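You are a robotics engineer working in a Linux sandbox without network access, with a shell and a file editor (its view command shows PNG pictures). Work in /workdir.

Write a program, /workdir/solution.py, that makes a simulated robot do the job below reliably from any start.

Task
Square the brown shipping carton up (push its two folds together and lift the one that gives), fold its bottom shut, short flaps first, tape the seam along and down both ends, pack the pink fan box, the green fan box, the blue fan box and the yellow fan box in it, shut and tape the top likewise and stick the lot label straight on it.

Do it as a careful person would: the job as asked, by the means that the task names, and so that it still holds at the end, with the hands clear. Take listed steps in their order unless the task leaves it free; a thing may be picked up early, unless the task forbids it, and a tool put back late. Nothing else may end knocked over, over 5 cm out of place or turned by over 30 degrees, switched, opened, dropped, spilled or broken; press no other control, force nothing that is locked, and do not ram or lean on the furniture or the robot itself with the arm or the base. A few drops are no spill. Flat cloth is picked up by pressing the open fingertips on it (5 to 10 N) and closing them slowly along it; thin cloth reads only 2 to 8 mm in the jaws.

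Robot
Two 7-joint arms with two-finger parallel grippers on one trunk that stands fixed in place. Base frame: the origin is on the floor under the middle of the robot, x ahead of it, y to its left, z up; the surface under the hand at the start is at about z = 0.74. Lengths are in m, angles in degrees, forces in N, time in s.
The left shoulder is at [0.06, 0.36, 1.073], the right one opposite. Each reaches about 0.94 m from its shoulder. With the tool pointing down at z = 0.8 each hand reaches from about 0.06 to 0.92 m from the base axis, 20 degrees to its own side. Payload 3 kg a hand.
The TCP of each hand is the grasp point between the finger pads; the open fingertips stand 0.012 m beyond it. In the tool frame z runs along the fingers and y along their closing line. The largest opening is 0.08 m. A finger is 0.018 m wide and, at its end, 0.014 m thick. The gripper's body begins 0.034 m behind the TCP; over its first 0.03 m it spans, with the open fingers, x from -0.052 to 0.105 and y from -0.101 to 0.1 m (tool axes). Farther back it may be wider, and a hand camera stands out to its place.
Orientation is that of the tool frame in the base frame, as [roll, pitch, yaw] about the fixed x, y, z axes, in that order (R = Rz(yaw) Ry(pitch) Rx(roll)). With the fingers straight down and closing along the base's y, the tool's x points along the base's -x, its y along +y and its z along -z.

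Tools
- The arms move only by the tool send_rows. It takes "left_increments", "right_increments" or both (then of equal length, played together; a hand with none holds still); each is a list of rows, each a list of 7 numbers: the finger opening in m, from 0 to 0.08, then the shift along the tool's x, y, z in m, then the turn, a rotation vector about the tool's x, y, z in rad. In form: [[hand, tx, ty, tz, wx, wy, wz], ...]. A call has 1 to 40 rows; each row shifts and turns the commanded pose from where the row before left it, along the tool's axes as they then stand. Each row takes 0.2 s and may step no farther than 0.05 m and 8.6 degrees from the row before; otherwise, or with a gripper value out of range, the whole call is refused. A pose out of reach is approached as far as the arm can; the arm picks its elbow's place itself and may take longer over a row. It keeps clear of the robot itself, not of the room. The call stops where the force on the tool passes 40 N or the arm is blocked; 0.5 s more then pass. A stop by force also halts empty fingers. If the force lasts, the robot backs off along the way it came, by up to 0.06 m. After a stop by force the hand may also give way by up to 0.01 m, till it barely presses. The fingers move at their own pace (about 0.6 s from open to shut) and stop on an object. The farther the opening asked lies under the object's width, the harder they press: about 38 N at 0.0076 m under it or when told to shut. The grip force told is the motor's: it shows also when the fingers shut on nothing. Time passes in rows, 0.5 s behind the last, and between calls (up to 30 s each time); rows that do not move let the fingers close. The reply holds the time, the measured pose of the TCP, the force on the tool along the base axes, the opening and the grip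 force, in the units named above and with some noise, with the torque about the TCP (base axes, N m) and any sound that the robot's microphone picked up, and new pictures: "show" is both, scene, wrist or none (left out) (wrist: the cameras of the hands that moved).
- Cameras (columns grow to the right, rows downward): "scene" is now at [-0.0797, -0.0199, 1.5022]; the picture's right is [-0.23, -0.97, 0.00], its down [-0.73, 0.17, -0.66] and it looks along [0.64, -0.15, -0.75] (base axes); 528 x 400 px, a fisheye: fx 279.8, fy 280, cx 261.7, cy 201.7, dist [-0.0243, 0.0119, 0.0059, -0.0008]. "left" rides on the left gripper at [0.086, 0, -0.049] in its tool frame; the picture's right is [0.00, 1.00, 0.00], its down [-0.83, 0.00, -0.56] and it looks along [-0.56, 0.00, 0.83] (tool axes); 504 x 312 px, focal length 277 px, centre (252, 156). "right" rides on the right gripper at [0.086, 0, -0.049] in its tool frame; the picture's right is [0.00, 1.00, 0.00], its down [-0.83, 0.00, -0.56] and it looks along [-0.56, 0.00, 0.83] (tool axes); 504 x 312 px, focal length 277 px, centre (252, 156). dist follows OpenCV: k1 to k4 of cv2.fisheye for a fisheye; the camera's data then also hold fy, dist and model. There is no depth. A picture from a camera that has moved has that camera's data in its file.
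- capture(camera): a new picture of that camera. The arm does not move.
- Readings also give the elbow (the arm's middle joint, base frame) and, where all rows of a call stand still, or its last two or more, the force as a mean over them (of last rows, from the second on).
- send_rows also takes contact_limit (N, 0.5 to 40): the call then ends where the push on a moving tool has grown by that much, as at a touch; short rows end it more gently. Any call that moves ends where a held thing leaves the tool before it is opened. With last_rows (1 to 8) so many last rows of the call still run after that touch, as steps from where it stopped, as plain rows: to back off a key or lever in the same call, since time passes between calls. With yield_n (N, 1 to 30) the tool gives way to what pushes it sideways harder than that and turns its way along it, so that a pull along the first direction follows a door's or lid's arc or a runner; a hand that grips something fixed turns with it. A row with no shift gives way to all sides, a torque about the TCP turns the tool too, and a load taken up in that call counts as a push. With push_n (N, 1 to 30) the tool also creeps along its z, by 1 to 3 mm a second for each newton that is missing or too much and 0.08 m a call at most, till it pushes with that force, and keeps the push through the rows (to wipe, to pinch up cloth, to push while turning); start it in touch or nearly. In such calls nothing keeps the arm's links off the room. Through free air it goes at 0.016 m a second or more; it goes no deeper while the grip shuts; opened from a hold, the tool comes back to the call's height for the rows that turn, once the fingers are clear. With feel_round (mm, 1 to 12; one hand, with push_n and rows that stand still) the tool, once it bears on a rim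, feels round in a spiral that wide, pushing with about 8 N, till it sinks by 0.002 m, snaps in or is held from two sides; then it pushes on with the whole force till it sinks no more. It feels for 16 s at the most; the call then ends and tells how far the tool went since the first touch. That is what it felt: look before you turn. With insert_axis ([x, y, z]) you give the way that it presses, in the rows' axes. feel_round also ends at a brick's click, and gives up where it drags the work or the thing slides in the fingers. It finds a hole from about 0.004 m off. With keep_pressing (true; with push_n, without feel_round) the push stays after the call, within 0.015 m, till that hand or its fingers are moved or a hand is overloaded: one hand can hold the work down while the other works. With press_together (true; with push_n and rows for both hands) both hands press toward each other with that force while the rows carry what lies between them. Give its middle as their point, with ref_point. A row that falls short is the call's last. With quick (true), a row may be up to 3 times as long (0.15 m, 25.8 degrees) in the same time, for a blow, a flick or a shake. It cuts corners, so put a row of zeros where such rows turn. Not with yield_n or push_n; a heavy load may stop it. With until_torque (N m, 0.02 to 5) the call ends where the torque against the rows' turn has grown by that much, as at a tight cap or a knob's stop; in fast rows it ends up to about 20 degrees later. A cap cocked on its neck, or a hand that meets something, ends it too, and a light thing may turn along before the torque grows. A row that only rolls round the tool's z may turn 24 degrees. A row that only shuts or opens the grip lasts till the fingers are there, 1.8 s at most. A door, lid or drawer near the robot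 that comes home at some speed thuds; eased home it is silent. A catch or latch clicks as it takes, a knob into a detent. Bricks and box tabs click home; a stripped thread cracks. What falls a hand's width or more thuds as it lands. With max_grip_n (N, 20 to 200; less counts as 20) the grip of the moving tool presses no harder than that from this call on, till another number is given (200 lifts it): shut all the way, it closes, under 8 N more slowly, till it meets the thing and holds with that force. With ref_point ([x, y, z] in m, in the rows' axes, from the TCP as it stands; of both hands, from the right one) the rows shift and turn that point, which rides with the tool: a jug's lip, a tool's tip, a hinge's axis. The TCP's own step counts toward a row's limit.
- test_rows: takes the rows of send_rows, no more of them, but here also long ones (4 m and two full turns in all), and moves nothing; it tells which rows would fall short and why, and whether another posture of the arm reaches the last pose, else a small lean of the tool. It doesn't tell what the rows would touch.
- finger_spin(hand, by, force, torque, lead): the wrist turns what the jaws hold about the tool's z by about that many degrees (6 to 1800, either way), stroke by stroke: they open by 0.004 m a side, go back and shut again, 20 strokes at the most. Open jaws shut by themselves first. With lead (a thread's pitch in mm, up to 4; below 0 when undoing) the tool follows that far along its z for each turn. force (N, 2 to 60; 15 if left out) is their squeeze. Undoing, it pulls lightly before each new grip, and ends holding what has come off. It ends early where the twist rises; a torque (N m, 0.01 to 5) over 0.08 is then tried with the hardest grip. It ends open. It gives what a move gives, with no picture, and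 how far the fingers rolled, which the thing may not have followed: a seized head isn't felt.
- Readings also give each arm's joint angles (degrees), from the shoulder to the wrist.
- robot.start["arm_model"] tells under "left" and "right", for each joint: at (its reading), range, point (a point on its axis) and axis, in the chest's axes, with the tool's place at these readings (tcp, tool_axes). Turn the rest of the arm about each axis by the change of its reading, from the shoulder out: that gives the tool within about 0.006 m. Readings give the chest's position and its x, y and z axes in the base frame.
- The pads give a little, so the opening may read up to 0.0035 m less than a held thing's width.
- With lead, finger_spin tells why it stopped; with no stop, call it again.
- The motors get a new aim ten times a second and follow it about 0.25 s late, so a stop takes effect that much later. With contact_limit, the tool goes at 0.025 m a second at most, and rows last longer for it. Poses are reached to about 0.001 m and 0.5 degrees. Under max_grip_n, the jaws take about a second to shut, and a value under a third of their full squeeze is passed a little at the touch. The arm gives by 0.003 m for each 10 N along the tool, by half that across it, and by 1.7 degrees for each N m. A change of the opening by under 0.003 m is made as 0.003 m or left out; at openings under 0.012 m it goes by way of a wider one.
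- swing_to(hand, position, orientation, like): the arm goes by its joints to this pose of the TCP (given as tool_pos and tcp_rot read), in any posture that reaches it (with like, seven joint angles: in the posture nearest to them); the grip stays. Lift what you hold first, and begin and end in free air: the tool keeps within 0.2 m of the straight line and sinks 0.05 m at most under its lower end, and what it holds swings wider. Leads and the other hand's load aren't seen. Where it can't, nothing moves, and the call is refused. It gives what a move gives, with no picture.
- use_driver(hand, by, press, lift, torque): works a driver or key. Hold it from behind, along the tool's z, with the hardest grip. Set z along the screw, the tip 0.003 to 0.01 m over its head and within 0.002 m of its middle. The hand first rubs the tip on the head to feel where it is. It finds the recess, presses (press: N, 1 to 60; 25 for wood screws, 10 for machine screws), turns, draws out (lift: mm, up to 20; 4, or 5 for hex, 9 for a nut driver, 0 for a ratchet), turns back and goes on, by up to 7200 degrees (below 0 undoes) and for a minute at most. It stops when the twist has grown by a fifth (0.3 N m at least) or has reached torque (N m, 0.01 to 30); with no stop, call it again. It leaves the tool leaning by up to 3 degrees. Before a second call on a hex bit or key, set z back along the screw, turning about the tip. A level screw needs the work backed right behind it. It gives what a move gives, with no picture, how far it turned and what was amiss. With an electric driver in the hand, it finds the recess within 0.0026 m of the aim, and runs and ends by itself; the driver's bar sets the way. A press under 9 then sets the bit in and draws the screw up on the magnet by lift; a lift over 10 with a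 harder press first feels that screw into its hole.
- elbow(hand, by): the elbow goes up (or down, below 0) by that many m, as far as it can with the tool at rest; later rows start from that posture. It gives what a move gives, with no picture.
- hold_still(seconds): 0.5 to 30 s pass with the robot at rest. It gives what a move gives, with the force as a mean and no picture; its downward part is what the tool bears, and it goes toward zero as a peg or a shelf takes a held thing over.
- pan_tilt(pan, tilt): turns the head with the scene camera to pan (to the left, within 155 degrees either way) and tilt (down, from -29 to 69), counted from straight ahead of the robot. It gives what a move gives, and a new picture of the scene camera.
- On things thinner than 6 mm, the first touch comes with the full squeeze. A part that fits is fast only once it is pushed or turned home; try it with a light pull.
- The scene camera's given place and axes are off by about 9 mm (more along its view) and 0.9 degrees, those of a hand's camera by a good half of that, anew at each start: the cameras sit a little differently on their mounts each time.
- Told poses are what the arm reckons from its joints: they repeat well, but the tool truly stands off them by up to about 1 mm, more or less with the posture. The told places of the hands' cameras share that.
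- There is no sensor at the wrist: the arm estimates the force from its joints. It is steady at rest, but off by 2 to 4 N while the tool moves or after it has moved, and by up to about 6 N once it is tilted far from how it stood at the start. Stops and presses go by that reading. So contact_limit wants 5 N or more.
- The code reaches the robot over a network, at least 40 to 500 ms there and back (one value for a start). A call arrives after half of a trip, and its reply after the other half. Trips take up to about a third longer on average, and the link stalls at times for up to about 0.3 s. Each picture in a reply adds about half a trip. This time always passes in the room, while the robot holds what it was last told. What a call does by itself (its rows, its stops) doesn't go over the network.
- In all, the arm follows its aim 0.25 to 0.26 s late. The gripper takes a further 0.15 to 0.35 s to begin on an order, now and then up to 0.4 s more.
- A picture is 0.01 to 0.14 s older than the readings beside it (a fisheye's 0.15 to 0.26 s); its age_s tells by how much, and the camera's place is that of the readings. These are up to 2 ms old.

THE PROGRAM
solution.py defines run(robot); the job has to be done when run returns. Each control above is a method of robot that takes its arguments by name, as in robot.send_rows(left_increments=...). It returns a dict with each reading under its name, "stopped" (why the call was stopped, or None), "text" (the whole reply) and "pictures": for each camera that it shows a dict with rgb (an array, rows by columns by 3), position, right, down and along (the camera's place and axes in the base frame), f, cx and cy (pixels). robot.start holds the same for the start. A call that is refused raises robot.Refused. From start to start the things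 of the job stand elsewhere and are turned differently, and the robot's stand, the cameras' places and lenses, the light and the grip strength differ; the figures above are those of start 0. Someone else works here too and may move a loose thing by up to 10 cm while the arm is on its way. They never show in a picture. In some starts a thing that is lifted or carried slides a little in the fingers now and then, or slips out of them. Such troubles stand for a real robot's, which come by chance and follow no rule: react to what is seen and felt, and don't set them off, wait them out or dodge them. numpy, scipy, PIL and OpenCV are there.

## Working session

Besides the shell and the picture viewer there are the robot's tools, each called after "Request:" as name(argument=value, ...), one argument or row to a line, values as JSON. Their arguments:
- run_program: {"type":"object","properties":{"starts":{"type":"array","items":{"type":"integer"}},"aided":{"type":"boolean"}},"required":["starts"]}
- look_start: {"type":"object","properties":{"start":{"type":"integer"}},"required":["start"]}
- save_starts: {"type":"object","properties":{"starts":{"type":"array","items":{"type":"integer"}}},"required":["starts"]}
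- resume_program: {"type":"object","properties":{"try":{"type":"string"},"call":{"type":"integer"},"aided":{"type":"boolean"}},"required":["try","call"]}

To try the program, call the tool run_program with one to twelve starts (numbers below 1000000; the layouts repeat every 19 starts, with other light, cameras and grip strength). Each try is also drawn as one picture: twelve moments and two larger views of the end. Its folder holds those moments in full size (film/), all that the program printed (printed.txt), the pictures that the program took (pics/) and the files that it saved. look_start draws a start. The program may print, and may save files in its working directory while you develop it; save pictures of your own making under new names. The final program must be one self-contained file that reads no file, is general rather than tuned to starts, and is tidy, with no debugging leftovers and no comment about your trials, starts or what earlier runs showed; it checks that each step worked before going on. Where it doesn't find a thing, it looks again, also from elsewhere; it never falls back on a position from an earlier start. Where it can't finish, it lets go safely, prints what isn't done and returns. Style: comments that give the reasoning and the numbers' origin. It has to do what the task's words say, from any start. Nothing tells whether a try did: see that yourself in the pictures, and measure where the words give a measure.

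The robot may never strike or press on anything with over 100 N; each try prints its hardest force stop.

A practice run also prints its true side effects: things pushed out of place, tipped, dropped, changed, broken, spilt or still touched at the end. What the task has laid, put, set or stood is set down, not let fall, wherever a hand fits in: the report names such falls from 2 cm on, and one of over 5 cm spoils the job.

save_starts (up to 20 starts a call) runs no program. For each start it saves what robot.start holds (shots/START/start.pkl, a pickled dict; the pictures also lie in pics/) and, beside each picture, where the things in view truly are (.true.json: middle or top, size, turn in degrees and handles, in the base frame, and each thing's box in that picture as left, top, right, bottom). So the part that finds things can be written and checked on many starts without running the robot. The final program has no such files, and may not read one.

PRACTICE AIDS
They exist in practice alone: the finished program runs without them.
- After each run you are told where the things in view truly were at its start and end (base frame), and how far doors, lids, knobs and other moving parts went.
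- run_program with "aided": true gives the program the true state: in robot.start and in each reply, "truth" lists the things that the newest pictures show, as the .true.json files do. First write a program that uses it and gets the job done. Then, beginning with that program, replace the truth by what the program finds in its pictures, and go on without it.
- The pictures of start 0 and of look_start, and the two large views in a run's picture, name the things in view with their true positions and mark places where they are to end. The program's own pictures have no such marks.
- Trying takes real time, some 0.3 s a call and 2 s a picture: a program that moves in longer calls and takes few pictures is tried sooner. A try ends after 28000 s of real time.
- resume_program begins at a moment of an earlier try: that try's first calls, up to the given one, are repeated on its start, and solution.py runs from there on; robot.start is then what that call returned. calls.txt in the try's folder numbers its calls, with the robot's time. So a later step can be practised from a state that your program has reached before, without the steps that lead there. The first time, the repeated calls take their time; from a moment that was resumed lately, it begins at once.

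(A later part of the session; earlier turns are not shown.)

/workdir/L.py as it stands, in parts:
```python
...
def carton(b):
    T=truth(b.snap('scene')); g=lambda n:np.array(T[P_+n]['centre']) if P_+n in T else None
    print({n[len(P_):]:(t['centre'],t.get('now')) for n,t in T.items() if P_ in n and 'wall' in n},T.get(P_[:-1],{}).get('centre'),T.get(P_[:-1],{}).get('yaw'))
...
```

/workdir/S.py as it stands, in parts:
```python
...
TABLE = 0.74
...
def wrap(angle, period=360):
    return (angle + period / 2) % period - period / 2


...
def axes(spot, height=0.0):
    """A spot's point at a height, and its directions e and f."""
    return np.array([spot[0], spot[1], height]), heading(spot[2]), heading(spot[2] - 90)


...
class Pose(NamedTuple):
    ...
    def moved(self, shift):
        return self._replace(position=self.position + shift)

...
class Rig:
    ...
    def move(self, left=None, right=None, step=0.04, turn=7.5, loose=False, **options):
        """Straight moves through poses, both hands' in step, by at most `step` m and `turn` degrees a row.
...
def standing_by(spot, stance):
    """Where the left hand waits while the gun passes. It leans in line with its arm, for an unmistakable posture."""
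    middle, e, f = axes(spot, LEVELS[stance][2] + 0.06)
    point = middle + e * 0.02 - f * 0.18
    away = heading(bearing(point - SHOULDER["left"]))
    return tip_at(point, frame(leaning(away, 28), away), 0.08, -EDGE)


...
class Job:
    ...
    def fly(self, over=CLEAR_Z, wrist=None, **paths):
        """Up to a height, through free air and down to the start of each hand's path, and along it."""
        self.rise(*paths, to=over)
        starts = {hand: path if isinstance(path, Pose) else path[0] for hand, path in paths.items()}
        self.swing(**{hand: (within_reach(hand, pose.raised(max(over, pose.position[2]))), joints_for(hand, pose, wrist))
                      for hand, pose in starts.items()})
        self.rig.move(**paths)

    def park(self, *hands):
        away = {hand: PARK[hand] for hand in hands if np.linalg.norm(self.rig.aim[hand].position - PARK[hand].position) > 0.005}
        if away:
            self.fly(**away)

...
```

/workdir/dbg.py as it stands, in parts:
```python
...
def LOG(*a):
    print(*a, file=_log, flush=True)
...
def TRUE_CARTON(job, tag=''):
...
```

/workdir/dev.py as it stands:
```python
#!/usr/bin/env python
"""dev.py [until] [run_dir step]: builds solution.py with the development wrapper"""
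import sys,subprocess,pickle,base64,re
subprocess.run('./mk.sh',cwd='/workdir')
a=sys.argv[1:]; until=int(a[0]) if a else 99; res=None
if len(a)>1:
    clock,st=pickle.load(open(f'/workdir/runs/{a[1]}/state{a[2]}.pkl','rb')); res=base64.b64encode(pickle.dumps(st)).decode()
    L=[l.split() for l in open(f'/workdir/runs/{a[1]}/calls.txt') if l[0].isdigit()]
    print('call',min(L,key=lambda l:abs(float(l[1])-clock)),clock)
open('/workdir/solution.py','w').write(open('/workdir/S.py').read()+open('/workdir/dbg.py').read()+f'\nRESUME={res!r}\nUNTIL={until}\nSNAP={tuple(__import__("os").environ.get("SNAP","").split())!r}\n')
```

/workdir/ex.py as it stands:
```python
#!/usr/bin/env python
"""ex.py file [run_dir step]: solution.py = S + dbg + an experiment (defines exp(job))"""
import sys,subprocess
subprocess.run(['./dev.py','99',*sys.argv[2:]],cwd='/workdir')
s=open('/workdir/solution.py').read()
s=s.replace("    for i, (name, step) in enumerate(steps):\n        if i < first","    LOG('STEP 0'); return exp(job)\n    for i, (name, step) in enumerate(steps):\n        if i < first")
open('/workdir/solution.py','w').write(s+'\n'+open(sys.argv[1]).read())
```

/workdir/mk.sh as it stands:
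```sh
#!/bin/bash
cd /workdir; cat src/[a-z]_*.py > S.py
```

```bash
cd /workdir; sed -n 1,110p src/g_job.py; sed -n 484,628p src/g_job.py; sed -n 750,790p src/g_job.py
```

```text
# ---------------------------------------------------------------- the job

OPEN, FOLDED, SHUT = (0, 0, 0, 0), (88, 50, 88, 50), (90, 90, 90, 90)
# For each box in turn: the end it goes to, where it is set down, and where its inner side is then pushed to.
PLACES = ((-1, 0.027, 0.07), (1, 0.027, 0.07), (-1, 0.027, 0.024), (1, 0.022, None))
# Each hand sees its half of the table from three sides: the point looked at, and the headings.
VIEWS = {"left": ((0.54, 0.08, TABLE), (-170, -80, 30)), "right": ((0.54, -0.35, TABLE), (170, 80, -30))}


def apart(spot, other):
    """How far two spots differ; a turn counts as the way of a point 0.1 out."""
    return np.linalg.norm((spot - other)[:2]) + 0.1 * abs(math.radians(wrap(spot[2] - other[2])))


def aligned(spot, like):
    """The spot of a thing that looks the same from both ends, with the heading nearer to that of another."""
    return np.append(spot[:2], like[2] + wrap(spot[2] - like[2], 180))


def within_reach(hand, pose):
    """A pose in free air, drawn towards the shoulder till the arm reaches it at ease."""
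    inward = heading(bearing(SHOULDER[hand] - pose.position))
    poses = [pose.moved(inward * distance) for distance in np.arange(0, 0.25, 0.02)]
    return next((near for near in poses if posture(hand, near.position, near.R)[1] >= MARGIN), pose)


def joints_for(hand, pose, wrist=None):
    """The best posture for a pose, or the one whose last joint is nearest to an angle."""
    options = [joints for joints, _ in postures(hand, pose.position, pose.R)]
    if not options:
        raise Trouble(f"the {hand} arm cannot reach {pose.position.round(2)}")
    return options[0] if wrist is None else min(options, key=lambda joints: abs(joints[6] - wrist))


def both(make, *keys):
    """The two hands' paths through the poses `make(side, *key)`."""
    return {hand: [make(side, *key) for key in keys] for hand, side in SIDE.items()}


def found(thing, share=0.5):
    """A rightly placed shape finds edges under 0.7 to 1 of its outline, a wrong one under far less."""
    return thing.match > share and thing.evidence >= 12


class Job:
    def __init__(self, robot):
        self.rig = Rig(robot)
        self.table = self.carton = self.gun = self.label = self.leaflet = self.work = None  # spots
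        self.boxes = {}  # the spots of the fan boxes that are still on the table
        self.stance, self.skew, self.flaps = None, 0, OPEN  # the flat carton has no stance
        self.pictures = []  # those of the latest look
        self.gun_home, self.gun_out, self.hold = None, False, NOMINAL_HOLD  # it is out from being lifted till it is back home
        self.label_on = "feeder"  # then "hand", then "carton"
        self.put_back = None  # how to get rid of what a hand holds, should trouble come

    # ------------------------------------------------------------ getting about

    def swing(self, **goals):
        """Swings each hand to its (pose, posture). One that finds no way tries again when the other has moved."""
        barred = [hand for hand, goal in goals.items() if not self.rig.swing(hand, *goal)]
        for hand in barred:
            if not self.rig.swing(hand, *goals[hand]):
                raise Trouble(f"the {hand} arm finds no way to {goals[hand][0].position.round(2)}")

    def glide(self, step=0.04, **poses):
        """Straight through free air; an arm that winds itself up to a joint's end on the way swings the rest."""
        try:
            self.rig.move(**poses, step=step)
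        except FellShort:
            self.swing(**{hand: (pose, joints_for(hand, pose)) for hand, pose in poses.items()})

    def rise(self, *hands, to=CLEAR_Z):
        low = {hand: within_reach(hand, self.rig.aim[hand].raised(to)) for hand in hands if self.rig.aim[hand].position[2] < to - 0.005}
        if low:
            self.glide(**low)

    def fly(self, over=CLEAR_Z, wrist=None, **paths):
        """Up to a height, through free air and down to the start of each hand's path, and along it."""
        self.rise(*paths, to=over)
        starts = {hand: path if isinstance(path, Pose) else path[0] for hand, path in paths.items()}
        self.swing(**{hand: (within_reach(hand, pose.raised(max(over, pose.position[2]))), joints_for(hand, pose, wrist))
                      for hand, pose in starts.items()})
        self.rig.move(**paths)

    def park(self, *hands):
        away = {hand: PARK[hand] for hand in hands if np.linalg.norm(self.rig.aim[hand].position - PARK[hand].position) > 0.005}
        if away:
            self.fly(**away)

    def let_go(self):
        """After trouble the hands draw back along their fingers, put back what they hold and go to their parking places."""
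        rig = self.rig
        for hand in HANDS:
            with contextlib.suppress(Trouble):
                pose = rig.aim[hand] = rig.pose(hand).opened(rig.aim[hand].opening)
                if pose.position[2] < CLEAR_Z - 0.005:
                    rig.move(**{hand: pose.moved(Z * 0.01 - pose.R[:, 2] * 0.03)}, step=0.01, loose=True)
        if self.put_back:
            with contextlib.suppress(Dropped):
                self.put_back()
            self.put_back = None
        for hand in HANDS:
            with contextlib.suppress(Trouble):
                self.park(hand)

    # ------------------------------------------------------------ looking

    def outlooks(self):
        keys = [(angle,) for angle in range(0, 61, 10)] + [(angle, 0.047) for angle in (66, 75, 86)]
        rig.move(left=self.long_flap_path(1, *keys), step=0.008)
        self.release_long_flaps()

    # ------------------------------------------------------------ tape

    def sight_gun(self):
        """Brings the open fingers over the gun's handle, looking on the way down, and tells if the gun has stayed put."""
        rig = self.rig
        self.fly(right=pivoting(self.gun, NOMINAL_HOLD, 0).opened(0.05).raised(0.92))
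        for z in (0.92, 0.815):
            spot = self.gun
            pose = pivoting(spot, NOMINAL_HOLD, 0).opened(0.05)
            rig.move(right=[pose.raised(rig.aim["right"].position[2]), pose.raised(z)])
            gun = lying("gun", GUN + Z * GUN_Z, spot)
            seen = self.refit(gun, "right", "scene")
            self.gun = (gun if seen else self.locate("the tape gun", find_gun)).spot
            if not seen or apart(self.gun, spot) > 0.012:
                return False
        return True

    def pick_gun(self):
        """Grips the handle loosely, lets the gun swing nose down in the jaws, and then grips it hard."""
        rig = self.rig
        self.park("right")
        for _ in range(5):
            if not self.sight_gun():
                continue
            if not self.gun_out and apart(self.gun, self.gun_home) > 0.025:  # someone has given it a new place
                self.gun_home = self.gun
            pose = pivoting(self.gun, NOMINAL_HOLD, 0).opened(0.05)
            with contextlib.suppress(Touched, Dropped):
                rig.move(right=[pose.raised(0.81), pose], step=0.005, contact_limit=10)
                if 0.016 < rig.grip("right", 0, 20) < 0.028:  # the handle is 0.022 wide
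                    self.gun_out = True
                    rig.move(right=[pivoting(self.gun, NOMINAL_HOLD, pitch) for pitch in np.linspace(0, NOMINAL_HOLD[0], 16)[1:]], step=0.012)
                    if rig.grip("right", 0) > 0.016:
                        self.hold, self.put_back = NOMINAL_HOLD, self.withdraw_gun
                        return
            rig.grip("right", 0.05)
        raise Trouble("the tape gun could not be picked up")

    def measure_hold(self):
        """The gun may have slid in the jaws, so the left camera sees how it sits."""
        rig = self.rig
        rig.move(right=gun_approach(self.carton, self.stance, self.hold)[0], step=0.025)
        self.fly(left=watching(1, self.carton))
        before = dict(rig.aim)
        rig.move(**SHOWING, step=0.03)
        gun, pictures = carried("gun", GUN, rig.pose("right"), gun_holding, self.hold, (6, 0.006, 0.004)), [rig.picture("left")]
        rig.move(**before, step=0.03)
        search(gun, pictures, [(self.hold[0] + turn, *self.hold[1:]) for turn in range(-20, 21, 5)], (3, 0.006, 0))
        fit([gun], pictures, (0.008, 0.005, 0.003))
        if not found(gun, 0.3):  # the tape and the roller are left out of its shape, and hide part of it from here
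            raise Trouble("the tape gun does not sit in the hand as it should")
        self.hold = gun.values

    def return_gun(self):
        """Stands the gun on its nose at its place and lets it swing down flat in the loose jaws."""
        rig, hold = self.rig, self.hold
        upright = pivoting(self.gun_home, hold, hold[0])
        rig.move(right=[within_reach("right", upright.moved(Z * 0.1)), upright.moved(Z * 0.035)], step=0.03)
        with contextlib.suppress(Touched):  # a gun that has drooped meets the table sooner
            rig.move(right=upright.moved(Z * 0.002), step=0.004, contact_limit=10)
        rig.grip("right", 0, 20)
        rig.move(right=[pivoting(self.gun_home, hold, pitch) for pitch in np.linspace(hold[0], 0, 16)[1:]], step=0.012, loose=True)
        rig.grip("right", 0.05)
        self.gun, self.gun_out, self.put_back = self.gun_home, False, None
        self.rise("right")

    def withdraw_gun(self):
        """From anywhere: the left hand gets out of the way, and the gun, which hangs 0.27 under its hand, goes home high up."""
        if self.rig.opening("right") > 0.016:
            if self.rig.aim["left"].position[2] < 1.05:
                with contextlib.suppress(Trouble):
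                    self.release_carton()
            self.fly(right=within_reach("right", pivoting(self.gun_home, self.hold, self.hold[0]).raised(1.3)), over=1.3)
            self.return_gun()

    def hold_carton(self, along):
        """The left hand swings in, since rows would wind its shoulder up to a limit. It takes the flaps wide and then turns.

        With its last joint near -175 the wrist bulges away from the gun.
        """
        holder = partial(holding, self.carton, self.stance, along=along)
        self.fly(left=holder(0.075, yaw=50), over=TABLE, wrist=-175)
        self.rig.move(left=[holder(-0.008, yaw=50), holder(-0.014)], step=0.005, turn=3)

    def release_carton(self):
        self.rig.move(left=self.rig.aim["left"].moved(Z * 0.035), step=0.02)
        self.glide(left=standing_by(self.carton, self.stance), step=0.02)

    def start_strip(self, spot, held_at):
        """The left hand holds the flaps and the carton while the roller sticks the tape on an end and climbs to the seam."""
        rig, held = self.rig, (spot, self.stance, self.hold)
        self.hold_carton(held_at)
        rig.move(right=rolling(*held, 0.17, -CLIMB[0][0], -83), step=0.008)
        for push in (7, 9, 11, 12.5, 14, 15.5):  # tape that sticks is heard coming off the roll
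            rig.move(right=on_end(*held, *CLIMB[0], push), step=0.004)
            if "rip" in rig.readings["heard"]:
                break
        rig.move(right=up_the_end(*held), step=0.004)
        self.release_carton()

    def tape_from_left(self):
        """Up the left end and along the seam; lifting the gun then tears the tape on its blade."""
        rig, gun = self.rig, partial(rolling, self.carton, self.stance, self.hold)
        rig.move(right=gun_approach(self.carton, self.stance, self.hold), step=0.03)
        self.start_strip(self.carton, -0.075)
        way = np.linspace((0.085, STEEP), (-0.114, -55), 10)[1:]
        rig.move(right=[gun(along, ON_SEAM, pitch, 90, 5.8) for along, pitch in way], step=0.008)
        rig.move(right=gun(-0.17, 0.08, -55), step=0.008)
        self.flaps = SHUT

    def tape_from_right(self):
        """Up the right end and lapped over the first strip."""
        rig, turning = self.rig, gun_turning(self.carton, self.stance, self.hold)
        turned = shifted(self.carton, 0, 0, 180)
        gun = partial(rolling, turned, self.stance, self.hold)
        rig.move(right=[*turning, gun(0.18, 0, -80)], step=0.02)
        self.start_strip(turned, 0.06)
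        rig.move(right=gun(0.085, 0.1, STEEP), step=0.008)
        rig.move(right=turning[::-1], step=0.02)

    def tape(self):
        """Tapes till nothing is bare. The tape should run 0.06 down the ends; if it twice has not, 0.04 will do."""
        for leg in (0.06, 0.06, 0.04, 0.04):
            bare = bare_parts(self.carton, LEVELS[self.stance][2], leg, self.pictures)
            if not bare and not self.gun_out:
                return
            self.pick_gun()
            self.rig.move(right=self.rig.aim["right"].moved(Z * 0.06), step=0.015)
            self.measure_hold()
            self.fly(left=standing_by(self.carton, self.stance))
            if bare - {"right end"}:
                self.tape_from_left()
            if "right end" in bare:
                self.tape_from_right()
            self.measure_hold()
            self.return_gun()
            self.measure()
        raise Trouble("the tape does not stick")

    # ------------------------------------------------------------ packing

        fit([label], self.pictures)
        if not found(label) or abs(label.spot[2] - self.carton[2]) > 5:
            raise Trouble("the label does not lie straight on the carton")

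    def attempt(self, step):
        """Does a step; after trouble the hands let go, the carton is looked at anew and the step is begun again."""
        for tries_left in (3, 2, 1, 0):
            try:
                if tries_left < 3 and self.carton is not None:
                    self.measure()
                return step()
            except Trouble as trouble:
                self.let_go()
                if not tries_left:
                    raise
                print(f"Trying again because {trouble}.")

    def steps(self):
        return [("look at the table", self.survey), ("square the carton up", self.square_up),
                ("stand it bottom up", partial(self.turn, TURNS[0])), ("fold the short bottom flaps", self.fold_short_flaps),
                ("fold the long bottom flaps", self.fold_long_flaps), ("tape the bottom", self.tape),
                ("lay it on its side", partial(self.turn, TURNS[1])), ("stand it upright", partial(self.turn, TURNS[2])),
                *[(f"pack the {colour} fan box", partial(self.pack, colour)) for colour in BOX_COLOURS],
                ("fold the short top flaps", self.fold_short_top_flaps), ("fold the long top flaps", self.fold_long_top_flaps),
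                ("tape the top", self.tape), ("stick the label on", self.stick_label),
                ("clear the hands", partial(self.park, *HANDS))]


def run(robot):
    job = Job(robot)
    steps = job.steps()
    for i, (_, step) in enumerate(steps):
        try:
            job.attempt(step)
        except Trouble as trouble:
            print(f"Stopped because {trouble}. Not done: " + "; ".join(name for name, _ in steps[i:]) + ".")
            return
```

```bash
cd /workdir; cat src/e_poses.py
```

```text
# ---------------------------------------------------------------- the hands' poses for each piece of work
# In these, `side` is +1 for the left hand or end and -1 for the right one. A finger's edge is 0.009 from its middle.

EDGE = 0.009
CLEAR_Z = 1.1  # hands swing about above the leaflet and the carton's tallest stance, both about 1.01
PARK = {"left": Pose(np.array([0.40, 0.40, 1.14]), down(-50)), "right": Pose(np.array([0.36, -0.58, 1.16]), down(40))}


def gaze(target, yaw, distance, lean=0):
    """Turns the hand's camera, which looks 34 degrees off the fingers, on a point."""
    R = down(yaw, lean)
    return Pose(target - distance * leaning(heading(yaw), 34 + lean) - R @ [0.086, 0, -0.049], R, 0.08)


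def watching(side, spot, height=0.87):
    """Sees the carton, top and end wall, from beyond one end, and leaves the head its view."""
    return gaze(np.append(spot[:2], height), spot[2] + 90 + 90 * side, 0.42, 8)


def dragging(start, goal, share, height, offset=(0, 0)):
    """Both hands' shut fingers on a carton that is dragged, about a point off its middle; they are abreast half way.

    The left hand leans for more reach, and the right one turns its thin side to it.
    """
    middle = axes(shifted(start + (goal - start) * share, *offset), height)[0]
    across = 80 + (goal[2] - start[2]) * (share - 0.5)
    left, right = (middle + side * 0.09 * heading(across) for side in (1, -1))
    away = heading(bearing(left - SHOULDER["left"]))
    return {"left": tip_at(left, frame(leaning(away, 20), away), 0.0, -EDGE), "right": tip_at(right, down(across), 0.0)}


def at_fold(side, spot, along, height, lean, flank):
    """A point of the fingers' flank (x, z in the tool's frame) at a fold of the carton; the hand leans to the left."""
    middle, e, f = axes(spot, height)
    R = frame(leaning(-e, lean), side * e)
    return Pose(middle + e * along - f * 0.015 - R @ [flank[0], 0, flank[1]], R, 0.04)


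END_WALL, RAISED = 0.17, 72  # up to this angle of the end walls the left fingertips have room at the lower fold


def lower_wall(angle):
    """How far along the flat carton's e the lower wall's middle lies once the end walls stand at an angle."""
    return 0.0815 - END_WALL * (1 - cosd(min(angle, RAISED)))


def leaning_over(spot, angle, radius=0.1695):
    """The right hand on the tube's upper right edge, with the end walls at an angle; `spot` is the flat carton's.

    The fingers just touch at a radius of 0.1745 round the lower right edge; less presses the tube onto the table.
    """
    along = lower_wall(RAISED) - 0.12 - radius * cosd(angle - 4)
    return at_fold(-1, spot, along, TABLE + BOARD + radius * sind(angle - 4), 30, (0, 0))


def raising(side, spot, angle, squeeze, up=0.0):
    """The right fold goes straight up while the left hand follows the other; beyond RAISED it goes over to the left.

    From 40 degrees on the hands lean: the left one stays clear of its wall, the right one comes to rest on its edge.
    Past 81 degrees the left hand backs off, but still keeps the tube from sliding away.
    """
    lean = min(30, max(0, angle - 40))
    if side > 0:
        along = lower_wall(angle) + 0.1225 + 0.0014 * max(0, angle - 81)
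        # Leaning fingertips that rub on the table dig in, so they rise by 0.002 once the wall gives them a hold.
        height = np.interp(angle, (20, 40), (0.7415, 0.7435)) + 2 * EDGE * sind(0.8 * lean)
        pose = at_fold(1, spot, along, height, 0.8 * lean, (-EDGE, 0.012))
    elif angle <= RAISED:
        pose = at_fold(-1, spot, -0.2055, max(0.7535, 0.7475 + END_WALL * sind(angle)), lean, (-EDGE, 0))
    else:
        pose = leaning_over(spot, angle, np.interp(angle, (82, 102), (0.179, 0.1695)))  # pressed sooner, the fold jams
    return pose.moved(Z * up - side * squeeze * heading(spot[2]))


def at_end(side, point, azimuth, roll, half, tilt=6):
    """Fingertips against an end wall, `half` from the middle. Rolling from -90 to 0 turns the near side up.

    The left hand lags by 15 degrees, which lifts the far end of its body over the label feeder.
    """
    e = heading(azimuth)
    up = rot(e, roll - 15 * (side > 0)) @ Z
    tilt *= cosd(roll)
    R = frame(-side * e * cosd(tilt) - up * sind(tilt), up)
    return tip_at(point + side * e * half + up * EDGE, R, 0.02, EDGE)


class Turn(NamedTuple):
    """A quarter turn: the grip (towards the robot, up) from the carton's middle, and how far beyond the work spot it lands."""
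    before: Stance
    after: Stance
    grip: tuple
    beyond: float
    tilt: float  # the hands rise to this as they set the carton down, to keep the wrists off the table's things


TURNS = (Turn(TUBE, BOTTOM_UP, (0.02, 0.061), 0, 6), Turn(BOTTOM_UP, ON_SIDE, (0.02, 0.0235), 0.043, 6),
         Turn(ON_SIDE, UPRIGHT, (0.028, 0.058), 0, 25))
TURN_Z = 1.02  # the carton's far corner swings 0.22 under the grip


def landing(turn, work):
    return np.append(work[:2] + axes(work)[2][:2] * turn.beyond, work[2])


def turn_grips(turn, start, goal):
    near, up = turn.grip
    return (axes(start, turn.before.height + up)[0] - axes(start)[2] * near,
            axes(goal, turn.after.height + near + 0.0005)[0] + axes(goal)[2] * up)


# Heights of the short flaps' hinges, of the long flaps' hinges and of the shut flaps' face.
LEVELS = {BOTTOM_UP: (0.923, 0.927, 0.929), UPRIGHT: (0.841, 0.843, 0.845)}
HINGE_ALONG, HINGE_ACROSS = 0.122, 0.087


def inside(spot, z, along, across=0.027, roll=0, opening=None):
    """Fingers down, closing along the seam. At 0.027 across, camera and body just fit between the long flaps."""
    middle, e, f = axes(spot, z)
    return Pose(middle + e * along + f * across, frame(leaning(e, roll), -f), opening)


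def on_short_flap(side, spot, inward, height):
    """The back of the inner finger, 0.054 from the TCP, inside and above a short bottom flap's hinge."""
    return inside(spot, LEVELS[BOTTOM_UP][0] + height + 0.012, side * (HINGE_ALONG - inward + 0.054), opening=0.08)


def at_corner(side, spot, inward, height, across, roll, opening=0.08, far=False):
    """From beyond an end, one finger on the short top flap (the near one, or the far one's pad), one by the far flap."""
    middle, e, f = axes(spot, LEVELS[UPRIGHT][0] + height)
    up = rot(e, roll) @ Z
    R = frame(-side * e * cosd(20) - up * sind(20), up)
    finger = (opening / 2 if far else -opening / 2 - 0.014) * np.sign(R[:, 1] @ f)
    return tip_at(middle + side * e * (HINGE_ALONG - inward) + f * across, R, opening, -EDGE, finger)


def on_long_flap(side, spot, stance, angle, radius=0.062, off=0.0):
    """Fingertips on a long flap that stands at an angle: the left hand has the near one, the right hand the far one.

    Each hand keeps to its own side, for the arms to pass, and they lean apart as their fingertips come together.
    """
    middle, e, f = axes(spot, LEVELS[stance][1])
    inward = side * f
    normal = Z * sind(angle) - inward * cosd(angle)
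    tip = middle + side * e * 0.025 - inward * HINGE_ACROSS + (inward * sind(angle) + Z * cosd(angle)) * radius
    R = rot(normal, 15 * cosd(angle)) @ frame(leaning(inward, min(25, 5 + angle / 3)), -inward)
    return tip_at(tip + normal * (0.002 + off), R, 0.06, -EDGE if angle < 65 else EDGE)


def holding(spot, stance, height, along, yaw=60):
    """The left hand astride the seam, a finger on each long flap, leaning out of the gun's way."""
    middle, e, _ = axes(spot, LEVELS[stance][2] + height)
    away = -heading(spot[2] + yaw)
    return tip_at(middle + e * along, frame(leaning(away, 40), away), 0.08, -EDGE)


def standing_by(spot, stance):
    """Where the left hand waits while the gun passes. It leans in line with its arm, for an unmistakable posture."""
    middle, e, f = axes(spot, LEVELS[stance][2] + 0.06)
    point = middle + e * 0.02 - f * 0.18
    away = heading(bearing(point - SHOULDER["left"]))
    return tip_at(point, frame(leaning(away, 28), away), 0.08, -EDGE)


# The jaws hold the gun's handle; a `hold` is the gun's pitch in them and the TCP's x and z in the gun's frame.
NOMINAL_HOLD = (85, -0.1255, 0)  # the handle's tail then just swings past the palm
NOSE, ROLLER, ROLLER_RADIUS = np.array([0.1535, -0.017, -0.029]), np.array([0.1415, -0.0505, 0]), 0.012
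# The tape sticks under 4 N, but the handle pries the jaws open at 0.032 N m per N of grip. Going up an end, the gun's
# weight helps, the more the farther it leans over the carton; going down, it would hinder. So each end gets a strip that
# starts low on it. CLIMB has the roller's depths, each with the lean at which the gun's side plate just clears the edge.
CLIMB = (0.05, 11), (0.047, 14), (0.04, 16.5), (0.03, 21), (0.022, 25.5)
STEEP = -70  # the gun's pitch at the corner
ON_SEAM = ROLLER_RADIUS - 0.004  # the flaps give by about this much


def gun_holding(hold):
    return Pose(np.array([hold[1], -0.017, hold[2]]), rot(Y, -hold[0]) @ down(0), 0.0)


def pivoting(spot, hold, pitch):
    """The hand on the handle while the gun, nose on the table, is pitched up and turns in the loose jaws.

    Part of the turn comes from leaning the hand, which saves reach; but the more the gun then leans, the more it droops.
    """
    def hand(pitch, share):
        lean, lever = max(0, pitch - 15) * share, gun_holding(hold).position - NOSE
        return Pose(place(rot(Y, pitch - lean) @ lever + NOSE + Z * GUN_Z, spot), down(spot[2], lean), 0.0)

    shares = np.arange(0.2, 0.55, 0.05)
    return hand(pitch, next((s for s in shares if posture("right", *hand(hold[0], s).moved(Z * 0.06)[:2])[1] >= 4), shares[-1]))


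def rolling(spot, stance, hold, along, height, pitch, normal=0, push=0):
    """The gun's roller at a place beside the carton, pressing with `push` on a face whose normal is given as an angle
    (0 left end, 90 top, 180 right end). The gun's nose points along e at a pitch of 0 and down at -90.
    """
    middle, e, f = axes(spot, LEVELS[stance][2] + height)
    roller, outward = middle + e * along, e * cosd(normal) + Z * sind(normal)
    gun, hand = rot(f, pitch) @ np.column_stack([e, Z, f]), gun_holding(hold)
    position = roller + gun @ (hand.position - ROLLER)
    # Measured give in m per N: the arm's, and mainly the wrist's, across the long lever of the gun.
    soft = np.cross(f, unit(roller - position))
    give = 0.0004 * Z * outward[2] + 0.0003 * outward + 0.0029 * soft * (soft @ outward)
    return Pose(position - push * give, gun @ hand.R, 0.0)


def gun_approach(spot, stance, hold):
    """From the right, over the raised flaps, to beside the left end.

    It starts nearer the robot, to stay in reach, and ends farther from it, to let the left hand in.
    """
    way = (-0.27, 0.04, -55, 0.1), (-0.15, 0.08, -55, 0.06), (0, 0.08, -55, 0), (0.17, 0.075, -60, 0), (0.19, 0, -72, -0.035)
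    return [rolling(spot, stance, hold, *key).moved(-nearer * axes(spot)[2]) for *key, nearer in way]


def gun_turning(spot, stance, hold):
    """The gun hangs beyond the right end and turns half round, the way that the wrist's last joint allows."""
    return [rolling(shifted(spot, -0.2, 0, turn), stance, hold, 0, 0.06, -85) for turn in (0, 90, 180)]


def on_end(spot, stance, hold, depth, lean, push=8):
    """The roller on the end at the spot's head. Each N of push leans the gun by 0.69 degrees more than the hand."""
    return rolling(spot, stance, hold, HALF_LENGTH + ROLLER_RADIUS, -depth, lean - 90 - 0.69 * push, 0, push)


def up_the_end(spot, stance, hold):
    """The roller's way up that end and on to the seam. The card's edge is soft, so it cuts the corner."""
    gun = partial(rolling, spot, stance, hold)
    corner = [gun(HALF_LENGTH - 0.008 * sind(a) + ROLLER_RADIUS * cosd(a), ON_SEAM * sind(a) - 0.006 * cosd(a), STEEP, a, 8 - a / 40)
              for a in range(0, 91, 10)]
    return [*[on_end(spot, stance, hold, *key) for key in CLIMB], *corner, gun(0.085, ON_SEAM, STEEP, 90, 5.8)]


# The held gun is shown to the left camera above the work, where both arms reach well. The camera looks along the
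# side plate, which then hides nothing.
SHOWING = {"left": gaze(np.array([0.36, -0.31, 1.19]), -105, 0.3, 21),
           "right": rolling((0.36, -0.2, 90), BOTTOM_UP, NOMINAL_HOLD, -0.06, 0.11, -55)}

# A `grip` on a fan box: camera at its tail (0) or head (180), TCP beyond its middle, lean, TCP's height.
PACKING_GRIPS = [(flip, 0.018, 0, 0.771) for flip in (0, 180)]
OTHER_GRIPS = [(flip, offset, lean, z) for lean in (0, 12, -12, 24, -24) for z in (0.771, 0.776)
               for offset in (0.016, -0.016, 0.034, -0.034) for flip in (0, 180)]


def on_box(spot, grip):
    flip, offset, lean, z = grip
    return Pose(np.append(spot[:2], z) + heading(spot[2] + flip) * offset, down(spot[2] + flip, lean), 0.066)


def box_holding(values):
    """The hand in a box's frame: the TCP beyond its middle, the TCP's height, and how far the box has tilted."""
    return on_box((0, 0, 0), (0, values[0], values[2], values[1]))


def with_label(tip, direction, slope, opening):
    """Fingers along a direction and sloping down, one above and one below the label; the camera is on their right."""
    return tip_at(tip, frame(leaning(direction, 90 - slope), np.cross(direction, Z)), opening)


def peeling(label, pulled, opening=0.0):
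    """Pinches the label 0.015 in from its loose end and peels it at 50 degrees; `pulled` is below 0 on the way in."""
    middle, u, _ = axes(label, LABEL_Z + 0.006)
    way = u if pulled < 0 else u * (1 - cosd(50)) + Z * sind(50)
    return with_label(middle - u * (LABEL_HALF[0] - 0.015) + way * pulled, u, 36 + min(6, max(0, pulled * 400)), opening)


LABEL_ACROSS = 0.043  # the middle of the far top flap, where the leaflet shows the label


def laying(spot, along, height, opening=0.0):
    middle, e, f = axes(spot, LEVELS[UPRIGHT][2] + height)
    return with_label(middle + f * LABEL_ACROSS + e * along, -e, 55, opening)


def dabbing(spot, along, height):
    middle, e, f = axes(spot, LEVELS[UPRIGHT][2] + height)
    return tip_at(middle + f * LABEL_ACROSS + e * along, frame(leaning(e, 25), -e), 0.03, EDGE)
```

```bash
cd /workdir; ls runs | tail -5; cut -c1-220 runs/092*/log.txt | head -60; sed -n 1,154p src/c_rig.py
```

```text
088_start27
089_start19
090_start19
091_start19
092_start19
STEP 0
  319.5 swing park>fly:1390 R [ 0.36  -0.581  1.16 ] F[-1  0  1] o0.080 J[-33 -34  -3 138  -2  76 -75]   
  320.3 send_ park>fly:1392 R [ 0.36 -0.58  1.16] F[-1  0  1] o0.080 J[-33 -34  -3 138  -2  76 -75]   
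     CARTON start along -0.0021 across -0.0002 z 0.876 yaw -0.4 tilt 90 bbf=47.7 fbf=46.3 ftf=0.8
  323.7 swing exp>fly:1390 L [ 0.376 -0.119  1.1  ] F[ 2 -1 -2] o0.080 J[  68   -8  -12  133   -4   27 -178]   
  326.1 send_ exp>fly:1392 L [ 0.376 -0.118  1.004] F[0 2 1] o0.080 J[  68    1  -11  139    1   12 -180]   
  328.0 swing exp>fly:1390 L [ 0.509 -0.268  1.019] F[-1  0 -1] o0.080 J[  31   32   24  100  -23   12 -172]   
  328.9 send_ exp>fly:1392 L [ 0.51  -0.268  1.019] F[-2  0 -1] o0.080 J[  31   32   24  100  -23   11 -172]   
  330.9 send_ run>exp:2202 L [ 0.509 -0.268  0.985] F[0 0 3] o0.080 J[  33   35   22  101  -25    8 -170]   
     CARTON (0.04, 50) along -0.0025 across -0.0097 z 0.876 yaw -0.4 tilt 90 bbf=52.2 btf=1.3 fbf=60.3
  332.5 send_ run>exp:2202 L [ 0.51  -0.268  0.967] F[0 1 6] o0.080 J[  34   36   20  100  -27    6 -169]   
     CARTON (0.02, 50) along -0.0025 across -0.0097 z 0.876 yaw -0.4 tilt 90 bbf=66.2 btf=1.2 fbf=72.2
  333.7 send_ run>exp:2202 L [ 0.51  -0.268  0.958] F[1 1 8] o0.080 J[  35   37   19  100  -27    5 -168]   
     CARTON (0.01, 50) along -0.0019 across -0.0110 z 0.876 yaw -0.4 tilt 90 bbf=74.0 btf=0.1 fbf=79.1
  334.9 send_ run>exp:2202 L [ 0.51  -0.268  0.951] F[2 1 9] o0.079 J[  36   38   18  100  -28    4 -168]   
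     CARTON (0.002, 50) along -0.0022 across -0.0119 z 0.876 yaw -0.4 tilt 90 bbf=81.4 btf=-0.3 fbf=84.5 ftf=7.8
  336.2 send_ run>exp:2202 L [ 0.51  -0.268  0.946] F[ 1  1 10] o0.079 J[  36   39   17  100  -28    3 -167]   
     CARTON (-0.004, 50) along -0.0022 across -0.0119 z 0.876 yaw -0.4 tilt 90 bbf=88.3 btf=-0.3 fbf=89.0 ftf=7.7
  337.2 send_ run>exp:2202 L [ 0.511 -0.268  0.944] F[ 1  1 13] o0.079 J[  37   39   17  100  -28    3 -167]   
     CARTON (-0.008, 50) along -0.0022 across -0.0119 z 0.876 yaw -0.4 tilt 90 bbf=90.4 btf=-0.1 fbf=90.4 ftf=7.5
  338.4 send_ run>exp:2202 L [ 0.51  -0.269  0.944] F[ 2  0 16] o0.080 J[  42   38   10  100  -28    2 -161]   
     CARTON (-0.011, 55) along -0.0022 across -0.0119 z 0.876 yaw -0.4 tilt 90 bbf=90.4 btf=-0.5 fbf=90.4 ftf=8.0
  339.7 send_ run>exp:2202 L [ 0.509 -0.27   0.944] F[ 3 -1 19] o0.080 J[  50   37    2  100  -28    2 -153]   
     CARTON (-0.014, 60) along -0.0026 across -0.0128 z 0.876 yaw -0.4 tilt 90 bbf=90.4 btf=-1.1 fbf=90.4 ftf=8.5
  340.9 send_ exp>release_carton:1880 L [ 0.509 -0.268  0.966] F[ 0 -1  0] o0.080 J[  48   35    4  100  -28    5 -153]   
  343.9 send_ release_carton>glide:1377 L [ 0.376 -0.117  1.003] F[ 0 -1 -2] o0.080 J[  31    1   26  139   -3   12 -177]   
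     CARTON released along 0.0267 across -0.0826 z 0.864 yaw -2.4 tilt 66 bbf=52.3 btf=1.2 fbf=49.4 ftf=2.8
  345.3 send_ rise>glide:1377 L [ 0.375 -0.118  1.1  ] F[ 0  0 -2] o0.080 J[  32   -9   25  134    7   26 -185]   
  347.2 swing exp>fly:1390 L [ 0.375 -0.119  1.1  ] F[ 1  0 -2] o0.080 J[  70   -8  -14  133   -4   27 -177]   
  349.6 send_ exp>fly:1392 L [ 0.377 -0.118  1.004] F[1 0 1] o0.080 J[  70    1  -13  139    1   12 -181]   
  352.7 swing exp>fly:1390 L [ 0.557 -0.142  1.02 ] F[-1  0 -2] o0.080 J[  -6   31   51  114  -38   10 -172]   
  353.6 send_ exp>fly:1392 L [ 0.557 -0.142  1.018] F[-1  0 -1] o0.080 J[  -6   31   50  114  -38    9 -173]   
  355.6 send_ run>exp:2202 L [ 0.556 -0.142  0.984] F[-1  0  0] o0.080 J[  -1   33   44  114  -42    5 -170]   
     CARTON (0.04, 50) along 0.0501 across 0.0165 z 0.876 yaw -11.4 tilt 90 bbf=51.8 fbf=52.2 ftf=1.0
  357.3 send_ run>exp:2202 L [ 0.556 -0.142  0.964] F[2 1 3] o0.080 J[   2   34   40  114  -43    3 -168]   
     CARTON (0.02, 50) along 0.0503 across 0.0143 z 0.876 yaw -11.4 tilt 90 bbf=51.8 fbf=68.0 ftf=2.3
  358.4 send_ run>exp:2202 L [ 0.557 -0.142  0.955] F[2 1 3] o0.079 J[   4   35   38  114  -44    2 -167]   
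     CARTON (0.01, 50) along 0.0500 across 0.0133 z 0.876 yaw -11.4 tilt 90 bbf=51.8 fbf=77.6 ftf=2.7
  359.7 send_ run>exp:2202 L [ 0.557 -0.142  0.947] F[1 1 4] o0.079 J[   5   36   37  113  -45    1 -166]   
     CARTON (0.002, 50) along 0.0506 across 0.0120 z 0.876 yaw -11.4 tilt 90 bbf=51.8 fbf=86.8 ftf=3.8
  360.9 send_ run>exp:2202 L [ 0.557 -0.142  0.944] F[2 1 8] o0.079 J[   5   36   36  113  -45    0 -166]   
     CARTON (-0.004, 50) along 0.0506 across 0.0120 z 0.876 yaw -11.4 tilt 90 bbf=51.8 fbf=90.3 ftf=3.6
  361.9 send_ run>exp:2202 L [ 0.557 -0.142  0.943] F[ 3  2 15] o0.079 J[   5   36   36  113  -45    0 -166]   
     CARTON (-0.008, 50) along 0.0506 across 0.0120 z 0.876 yaw -11.4 tilt 90 bbf=51.8 fbf=90.3 ftf=3.8
  363.1 send_ run>exp:2202 L [ 0.557 -0.141  0.943] F[ 2  5 19] o0.079 J[  11   34   29  114  -45   -2 -160]   
     CARTON (-0.011, 55) along 0.0503 across 0.0143 z 0.876 yaw -11.4 tilt 90 bbf=51.8 fbf=90.3 ftf=2.5
  364.4 send_ run>exp:2202 L [ 0.557 -0.142  0.944] F[ 2  6 25] o0.080 J[  23   31   17  114  -46   -4 -151]   
     CARTON (-0.014, 60) along 0.0503 across 0.0143 z 0.876 yaw -11.4 tilt 90 bbf=51.8 btf=1.5 fbf=90.4 ftf=2.7
  365.6 send_ exp>release_carton:1880 L [ 0.556 -0.142  0.964] F[-2 -1 -2] o0.079 J[  20   28   21  114  -44    0 -152]   
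  368.2 send_ release_carton>glide:1377 L [ 0.376 -0.118  1.003] F[ 1  0 -1] o0.080 J[  -4    2   60  139   -7   11 -175]   
     CARTON released along 0.0500 across 0.0133 z 0.876 yaw -11.4 tilt 90 bbf=51.8 fbf=53.2 ftf=2.4


# ---------------------------------------------------------------- moving the robot

class Pose(NamedTuple):
    """A hand's place, orientation and opening; an opening of None stays as it is."""
    position: np.ndarray
    R: np.ndarray
    opening: float = None

    def moved(self, shift):
        return self._replace(position=self.position + shift)

    def raised(self, z):
        return self.moved(Z * (z - self.position[2]))

    def opened(self, opening):
        return self._replace(opening=opening)


def tip_at(point, R, opening, x=0.0, y=0.0):
    """The pose that puts a point (x, y) of the plane of the fingertips at `point`."""
    return Pose(point - R @ [x, y, 0.012], R, opening)


def increment(start, goal):
    """The row that leads from one pose to another."""
    spin = Rotation.from_matrix(start.R.T @ goal.R).as_rotvec()
    opening = start.opening if goal.opening is None else goal.opening
    return [float(value) for value in (opening, *((goal.position - start.position) @ start.R), *spin)]


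def between(start, goal, share):
    opening, *row = increment(start, goal)
    shift, spin = np.reshape(row, (2, 3)) * share
    return Pose(start.position + start.R @ shift, start.R @ cv2.Rodrigues(spin)[0], opening)


# Among the things a hand sinks by no more than this a row: with the stop's delay, a blow then stays under 85 N.
SINK = 0.011


class Touched(Trouble):
    """A move with a contact limit has met something."""


class Dropped(Trouble):
    """What a hand held has left it."""


class FellShort(Trouble):
    """An arm has come to the end of its reach or of a joint."""


class Refused(Trouble):
    """The robot has not taken a call."""


class Rig:
    """The robot's calls, in terms of poses in the base frame."""

    def __init__(self, robot):
        self.robot, self.readings = robot, dict(robot.start)
        self.aim = {hand: self.pose(hand) for hand in HANDS}
        self.cameras = {name: Camera(name) for name in ("scene", *HANDS)}

    def call(self, control, **arguments):
        try:
            reply = getattr(self.robot, control)(**arguments)
        except self.robot.Refused as refusal:
            raise Refused(f"the robot refused a call ({refusal})") from None
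        self.readings.update(reply, heard=reply.get("heard") or "")
        return reply

    def pose(self, hand):
        R = Rotation.from_euler("xyz", self.readings[hand + "_tcp_rot"], degrees=True).as_matrix()
        return Pose(np.array(self.readings[hand + "_tool_pos"]), R, min(0.08, max(0.0, self.opening(hand))))

    def opening(self, hand):
        return self.readings[hand + "_opening"]

    def joints(self, hand):
        return np.array(self.readings[hand + "_joint angles"])

    def force(self, hand):
        return np.array(self.readings[hand + "_contact_force"])

    def wait(self, seconds):
        self.call("hold_still", seconds=seconds)

    def move(self, left=None, right=None, step=0.04, turn=7.5, loose=False, **options):
        """Straight moves through poses, both hands' in step, by at most `step` m and `turn` degrees a row.

        Any stop is trouble, except with `loose` that something has left the jaws.
        """
        paths = {hand: [path] if isinstance(path, Pose) else list(path)
                 for hand, path in zip(HANDS, (left, right)) if path is not None}
        poses = {hand: [self.aim[hand]] for hand in paths}
        for i in range(max(map(len, paths.values()))):
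            legs = {hand: (poses[hand][-1], path[min(i, len(path) - 1)]) for hand, path in paths.items()}
            sizes = [np.linalg.norm(np.reshape(increment(*leg)[1:], (2, 3)), axis=1) for leg in legs.values()]
            sinking = [start.position[2] - goal.position[2] for start, goal in legs.values() if goal.position[2] < 1.05]
            count = max(1, math.ceil(max(*np.max(sizes, 0) / [step, math.radians(turn)], max(sinking, default=0) / SINK) - 1e-6))
            for hand, leg in legs.items():
                poses[hand] += [between(*leg, (k + 1) / count) for k in range(count)]
        while len(poses[hand]) > 1:
            rows = {hand + "_increments": [increment(*pair) for pair in zip(way, way[1:41])] for hand, way in poses.items()}
            reply = self.call("send_rows", **rows, **options)
            stop = reply["stopped"] or next((key for key in reply if "out of reach" in key), None)
            row = re.search(r"row (\d+)", stop or "")
            poses = {hand: way[min(int(row[1]) if row else 40, len(way) - 1):] for hand, way in poses.items()}
            for hand, way in poses.items():
                self.aim[hand] = self.pose(hand).opened(way[0].opening) if stop else way[0]
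            if stop and loose and "left the tool" in stop:
                return self.move(**poses, step=step, turn=turn, loose=loose, **options)
            if stop:
                kinds = {"as much as was asked": Touched, "left the tool": Dropped, "out of reach": FellShort}
                raise next((kinds[words] for words in kinds if words in stop), Trouble)(f"a move ended early ({stop})")

    def grip(self, hand, opening, force=200):
        """Opens or shuts the fingers, with at most this force, and gives the opening they come to."""
        self.move(**{hand: [self.aim[hand].opened(opening)] * 6}, max_grip_n=force, loose=True)
        return self.opening(hand)

    def swing(self, hand, pose, like):
        """Goes through free air to a pose, in the posture most like some joint angles, and tells if it got there.

        Where the way to that posture is barred the robot takes any other one, so the elbow's place is checked.
        """
        def go(position, R, joints):
            angles = Rotation.from_matrix(R).as_euler("xyz", degrees=True)
            try:
                reply = self.call("swing_to", hand=hand, position=position.tolist(), orientation=angles.tolist(), like=joints.tolist())
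            except Refused:
                return False
            self.aim[hand] = self.pose(hand).opened(self.aim[hand].opening)
            if reply["stopped"]:
                raise Trouble(f"the {hand} arm was stopped: {reply['stopped']}")
            return np.linalg.norm(reply[hand + "_elbow"] - arm_spheres(hand, joints)[ELBOW, :3]) < 0.12

        like = min((joints for joints, _ in postures(hand, pose.position, pose.R)), key=partial(unlike, like), default=like)
        if go(pose.position, pose.R, like):
            return True
        # A wide change of the wrist strays too far from the straight line: stop half way, fingers down.
        ends = np.array([self.pose(hand).position, pose.position])
        middle = np.append(ends.mean(0)[:2], ends[:, 2].max() + 0.03)
        stops = [(down(yaw), joints) for yaw in range(0, 360, 15) for joints, _ in postures(hand, middle, down(yaw))[:1]]
        stops.sort(key=lambda stop: unlike(stop[1], (like + self.joints(hand)) / 2))
        return any(go(middle, *stop) and go(pose.position, pose.R, like) for stop in stops[:3])

    def picture(self, name):
        data = self.call("capture", camera=name)["pictures"][name]
        robot = [arm_spheres(hand, self.joints(hand)) for hand in HANDS] + [hand_spheres(*self.pose(hand)) for hand in HANDS]
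        return Picture(self.cameras[name], data, np.concatenate(robot))
```

```bash
cd /workdir; cat > x12.py <<'E'
def TRUE_SPOT(job):
    rig = job.rig; c = rig.robot.capture(camera='scene'); t = {x['name']: x for x in c.get('truth') or []}
    T = t['brown shipping carton']; yaw = job.carton[2] + wrap(T['yaw'] - job.carton[2], 180)
    s = np.array([*T['centre'][:2], yaw]); m, e, f = axes(s)
    sg = np.sign((np.array(T['centre'][:2]) - job.carton[:2]) @ f[:2])
    s[:2] -= f[:2] * sg * 0.0868
    return s
def exp(job):
    rig=job.rig; job.park('right'); TRUE_CARTON(job,'start')
    job.fly(left=standing_by(job.carton, job.stance))
    for s0,s1 in ((-0.006,0.006),(0,0),(-0.012,0),(0.006,0.006),(-0.006,-0.006),(0,0.012),(-0.006,0.006)):
        job.carton=TRUE_SPOT(job); f=axes(job.carton)[2]; LOG('TRY',s0,s1); TRUE_CARTON(job,'before')
        holder = partial(holding, job.carton, job.stance, along=-0.075)
        job.fly(left=holder(0.075, yaw=50).moved(f*s0), over=TABLE, wrist=-175)
        rig.move(left=[holder(0.055,yaw=50).moved(f*s0),holder(0.02,yaw=50).moved(f*s1),holder(-0.008,yaw=50).moved(f*s1),holder(-0.012).moved(f*s1)],step=0.005,turn=3); TRUE_CARTON(job,'held')
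        rig.move(left=holder(0.08).moved(f*s1),step=0.02); TRUE_CARTON(job,'released')
E
./mk.sh; ./ex.py x12.py 085_start19 5
```

```text
call ['137', '319.7', 's', 'send_rows'] 319.7
```

Request:
resume_program(
  try="085_start19",
  call=137,
  aided=true,
)

```text
start 19: the program ran to its end; ended at 393 s after 61 calls; force stops 0; side effects: none; picture: runs/093_start19/film.png
truly, at the start (base frame, m): brown shipping carton middle [0.519, -0.296, 0.742], turned -88.0 degrees; pink fan box middle [0.613, -0.118, 0.759], turned -167.0 degrees; brown shipping carton inside top [0.474, -0.298, 0.828], turned -88.0 degrees; green fan box middle [0.51, -0.023, 0.759], turned 9.0 degrees; blue fan box middle [0.646, 0.09, 0.759], turned 178.0 degrees; yellow fan box middle [0.855, 0.087, 0.759], turned -49.0 degrees; lot label middle [0.762, -0.162, 0.815], turned -75.0 degrees; brown shipping carton back wall middle [0.526, -0.466, 0.752], turned to 178.0 degrees (shut 90.0, open 0.0); brown shipping carton back top flap middle [0.62, -0.462, 0.752], turned to 0.0 degrees (shut 90.0, open 0.0); brown shipping carton front top flap middle [0.612, -0.292, 0.742], turned to 0.0 degrees (shut 90.0, open 0.0); brown shipping carton left top flap middle [0.607, -0.257, 0.749], turned to 0.0 degrees (shut 90.0, open 0.0); brown shipping carton left wall middle [0.517, -0.261, 0.749], turned to 2.0 degrees (shut 90.0, open 0.0); brown shipping carton back bottom flap middle [0.432, -0.47, 0.752], turned to 0.0 degrees (shut 90.0, open 0.0); brown shipping carton front bottom flap middle [0.425, -0.3, 0.742], turned to 0.0 degrees (shut 90.0, open 0.0); brown shipping carton left bottom flap middle [0.427, -0.265, 0.749], turned to 0.0 degrees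 (shut 90.0, open 0.0); label feeder middle [0.787, -0.156, 0.777], turned -75.0 degrees
truly, at the end (base frame, m): brown shipping carton middle [0.467, -0.166, 0.876], turned -112.0 degrees; pink fan box middle [0.599, 0.199, 0.759], turned -180.0 degrees; brown shipping carton inside top [0.547, -0.199, 0.921], turned -112.0 degrees; green fan box middle [0.479, 0.052, 0.759], turned 90.0 degrees; blue fan box middle [0.646, 0.09, 0.759], turned 178.0 degrees; yellow fan box middle [0.855, 0.087, 0.759], turned -49.0 degrees; lot label middle [0.762, -0.162, 0.815], turned -75.0 degrees; brown shipping carton right bottom flap middle [0.517, -0.274, 0.922], turned to 91.9 degrees (shut 90.0, open 0.0); brown shipping carton back bottom flap middle [0.594, -0.223, 0.953], turned to 53.4 degrees (shut 90.0, open 0.0); brown shipping carton front bottom flap middle [0.499, -0.18, 0.953], turned to 53.4 degrees (shut 90.0, open 0.0); brown shipping carton right wall middle [0.5, -0.314, 0.876], turned to 88.7 degrees (shut 90.0, open 0.0); brown shipping carton left bottom flap middle [0.576, -0.128, 0.922], turned to 91.9 degrees (shut 90.0, open 0.0); brown shipping carton back wall middle [0.626, -0.236, 0.876], turned to 91.3 degrees (shut 90.0, open 0.0); brown shipping carton right top flap middle [0.5, -0.314, 0.787], turned to -0.0 degrees (shut 90.0, open 0.0); brown shipping carton left wall middle [0.593, -0.089, 0.876], turned to 88.7 degrees (shut 90.0, open 0.0); brown shipping carton back top flap middle [0.625, -0.236, 0.783], turned to 1.3 degrees (shut 90.0, open 0.0)
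truly, parts that move: brown shipping carton back wall turns from 90 (shut) to 0 (open) degrees: 178 at the start, 88 to 178 on the way, 91.3 at the end; brown shipping carton back top flap turns from 90 (shut) to 0 (open) degrees: 0 at the start, -2.2 to 13.9 on the way, 1.3 at the end; brown shipping carton front top flap turns from 90 (shut) to 0 (open) degrees: 0 at the start, 0 to 9.4 on the way, 2.7 at the end; brown shipping carton left top flap turns from 90 (shut) to 0 (open) degrees: 0 at the start, 0 to 0 on the way, 0 at the end; brown shipping carton left wall turns from 90 (shut) to 0 (open) degrees: 2 at the start, 2 to 92 on the way, 88.7 at the end; brown shipping carton back bottom flap turns from 90 (shut) to 0 (open) degrees: 0 at the start, 0 to 90.4 on the way, 53.4 at the end; brown shipping carton front bottom flap turns from 90 (shut) to 0 (open) degrees: 0 at the start, 0 to 90.4 on the way, 53.4 at the end; brown shipping carton left bottom flap turns from 90 (shut) to 0 (open) degrees: 0 at the start, 0 to 92.3 on the way, 91.9 at the end
```

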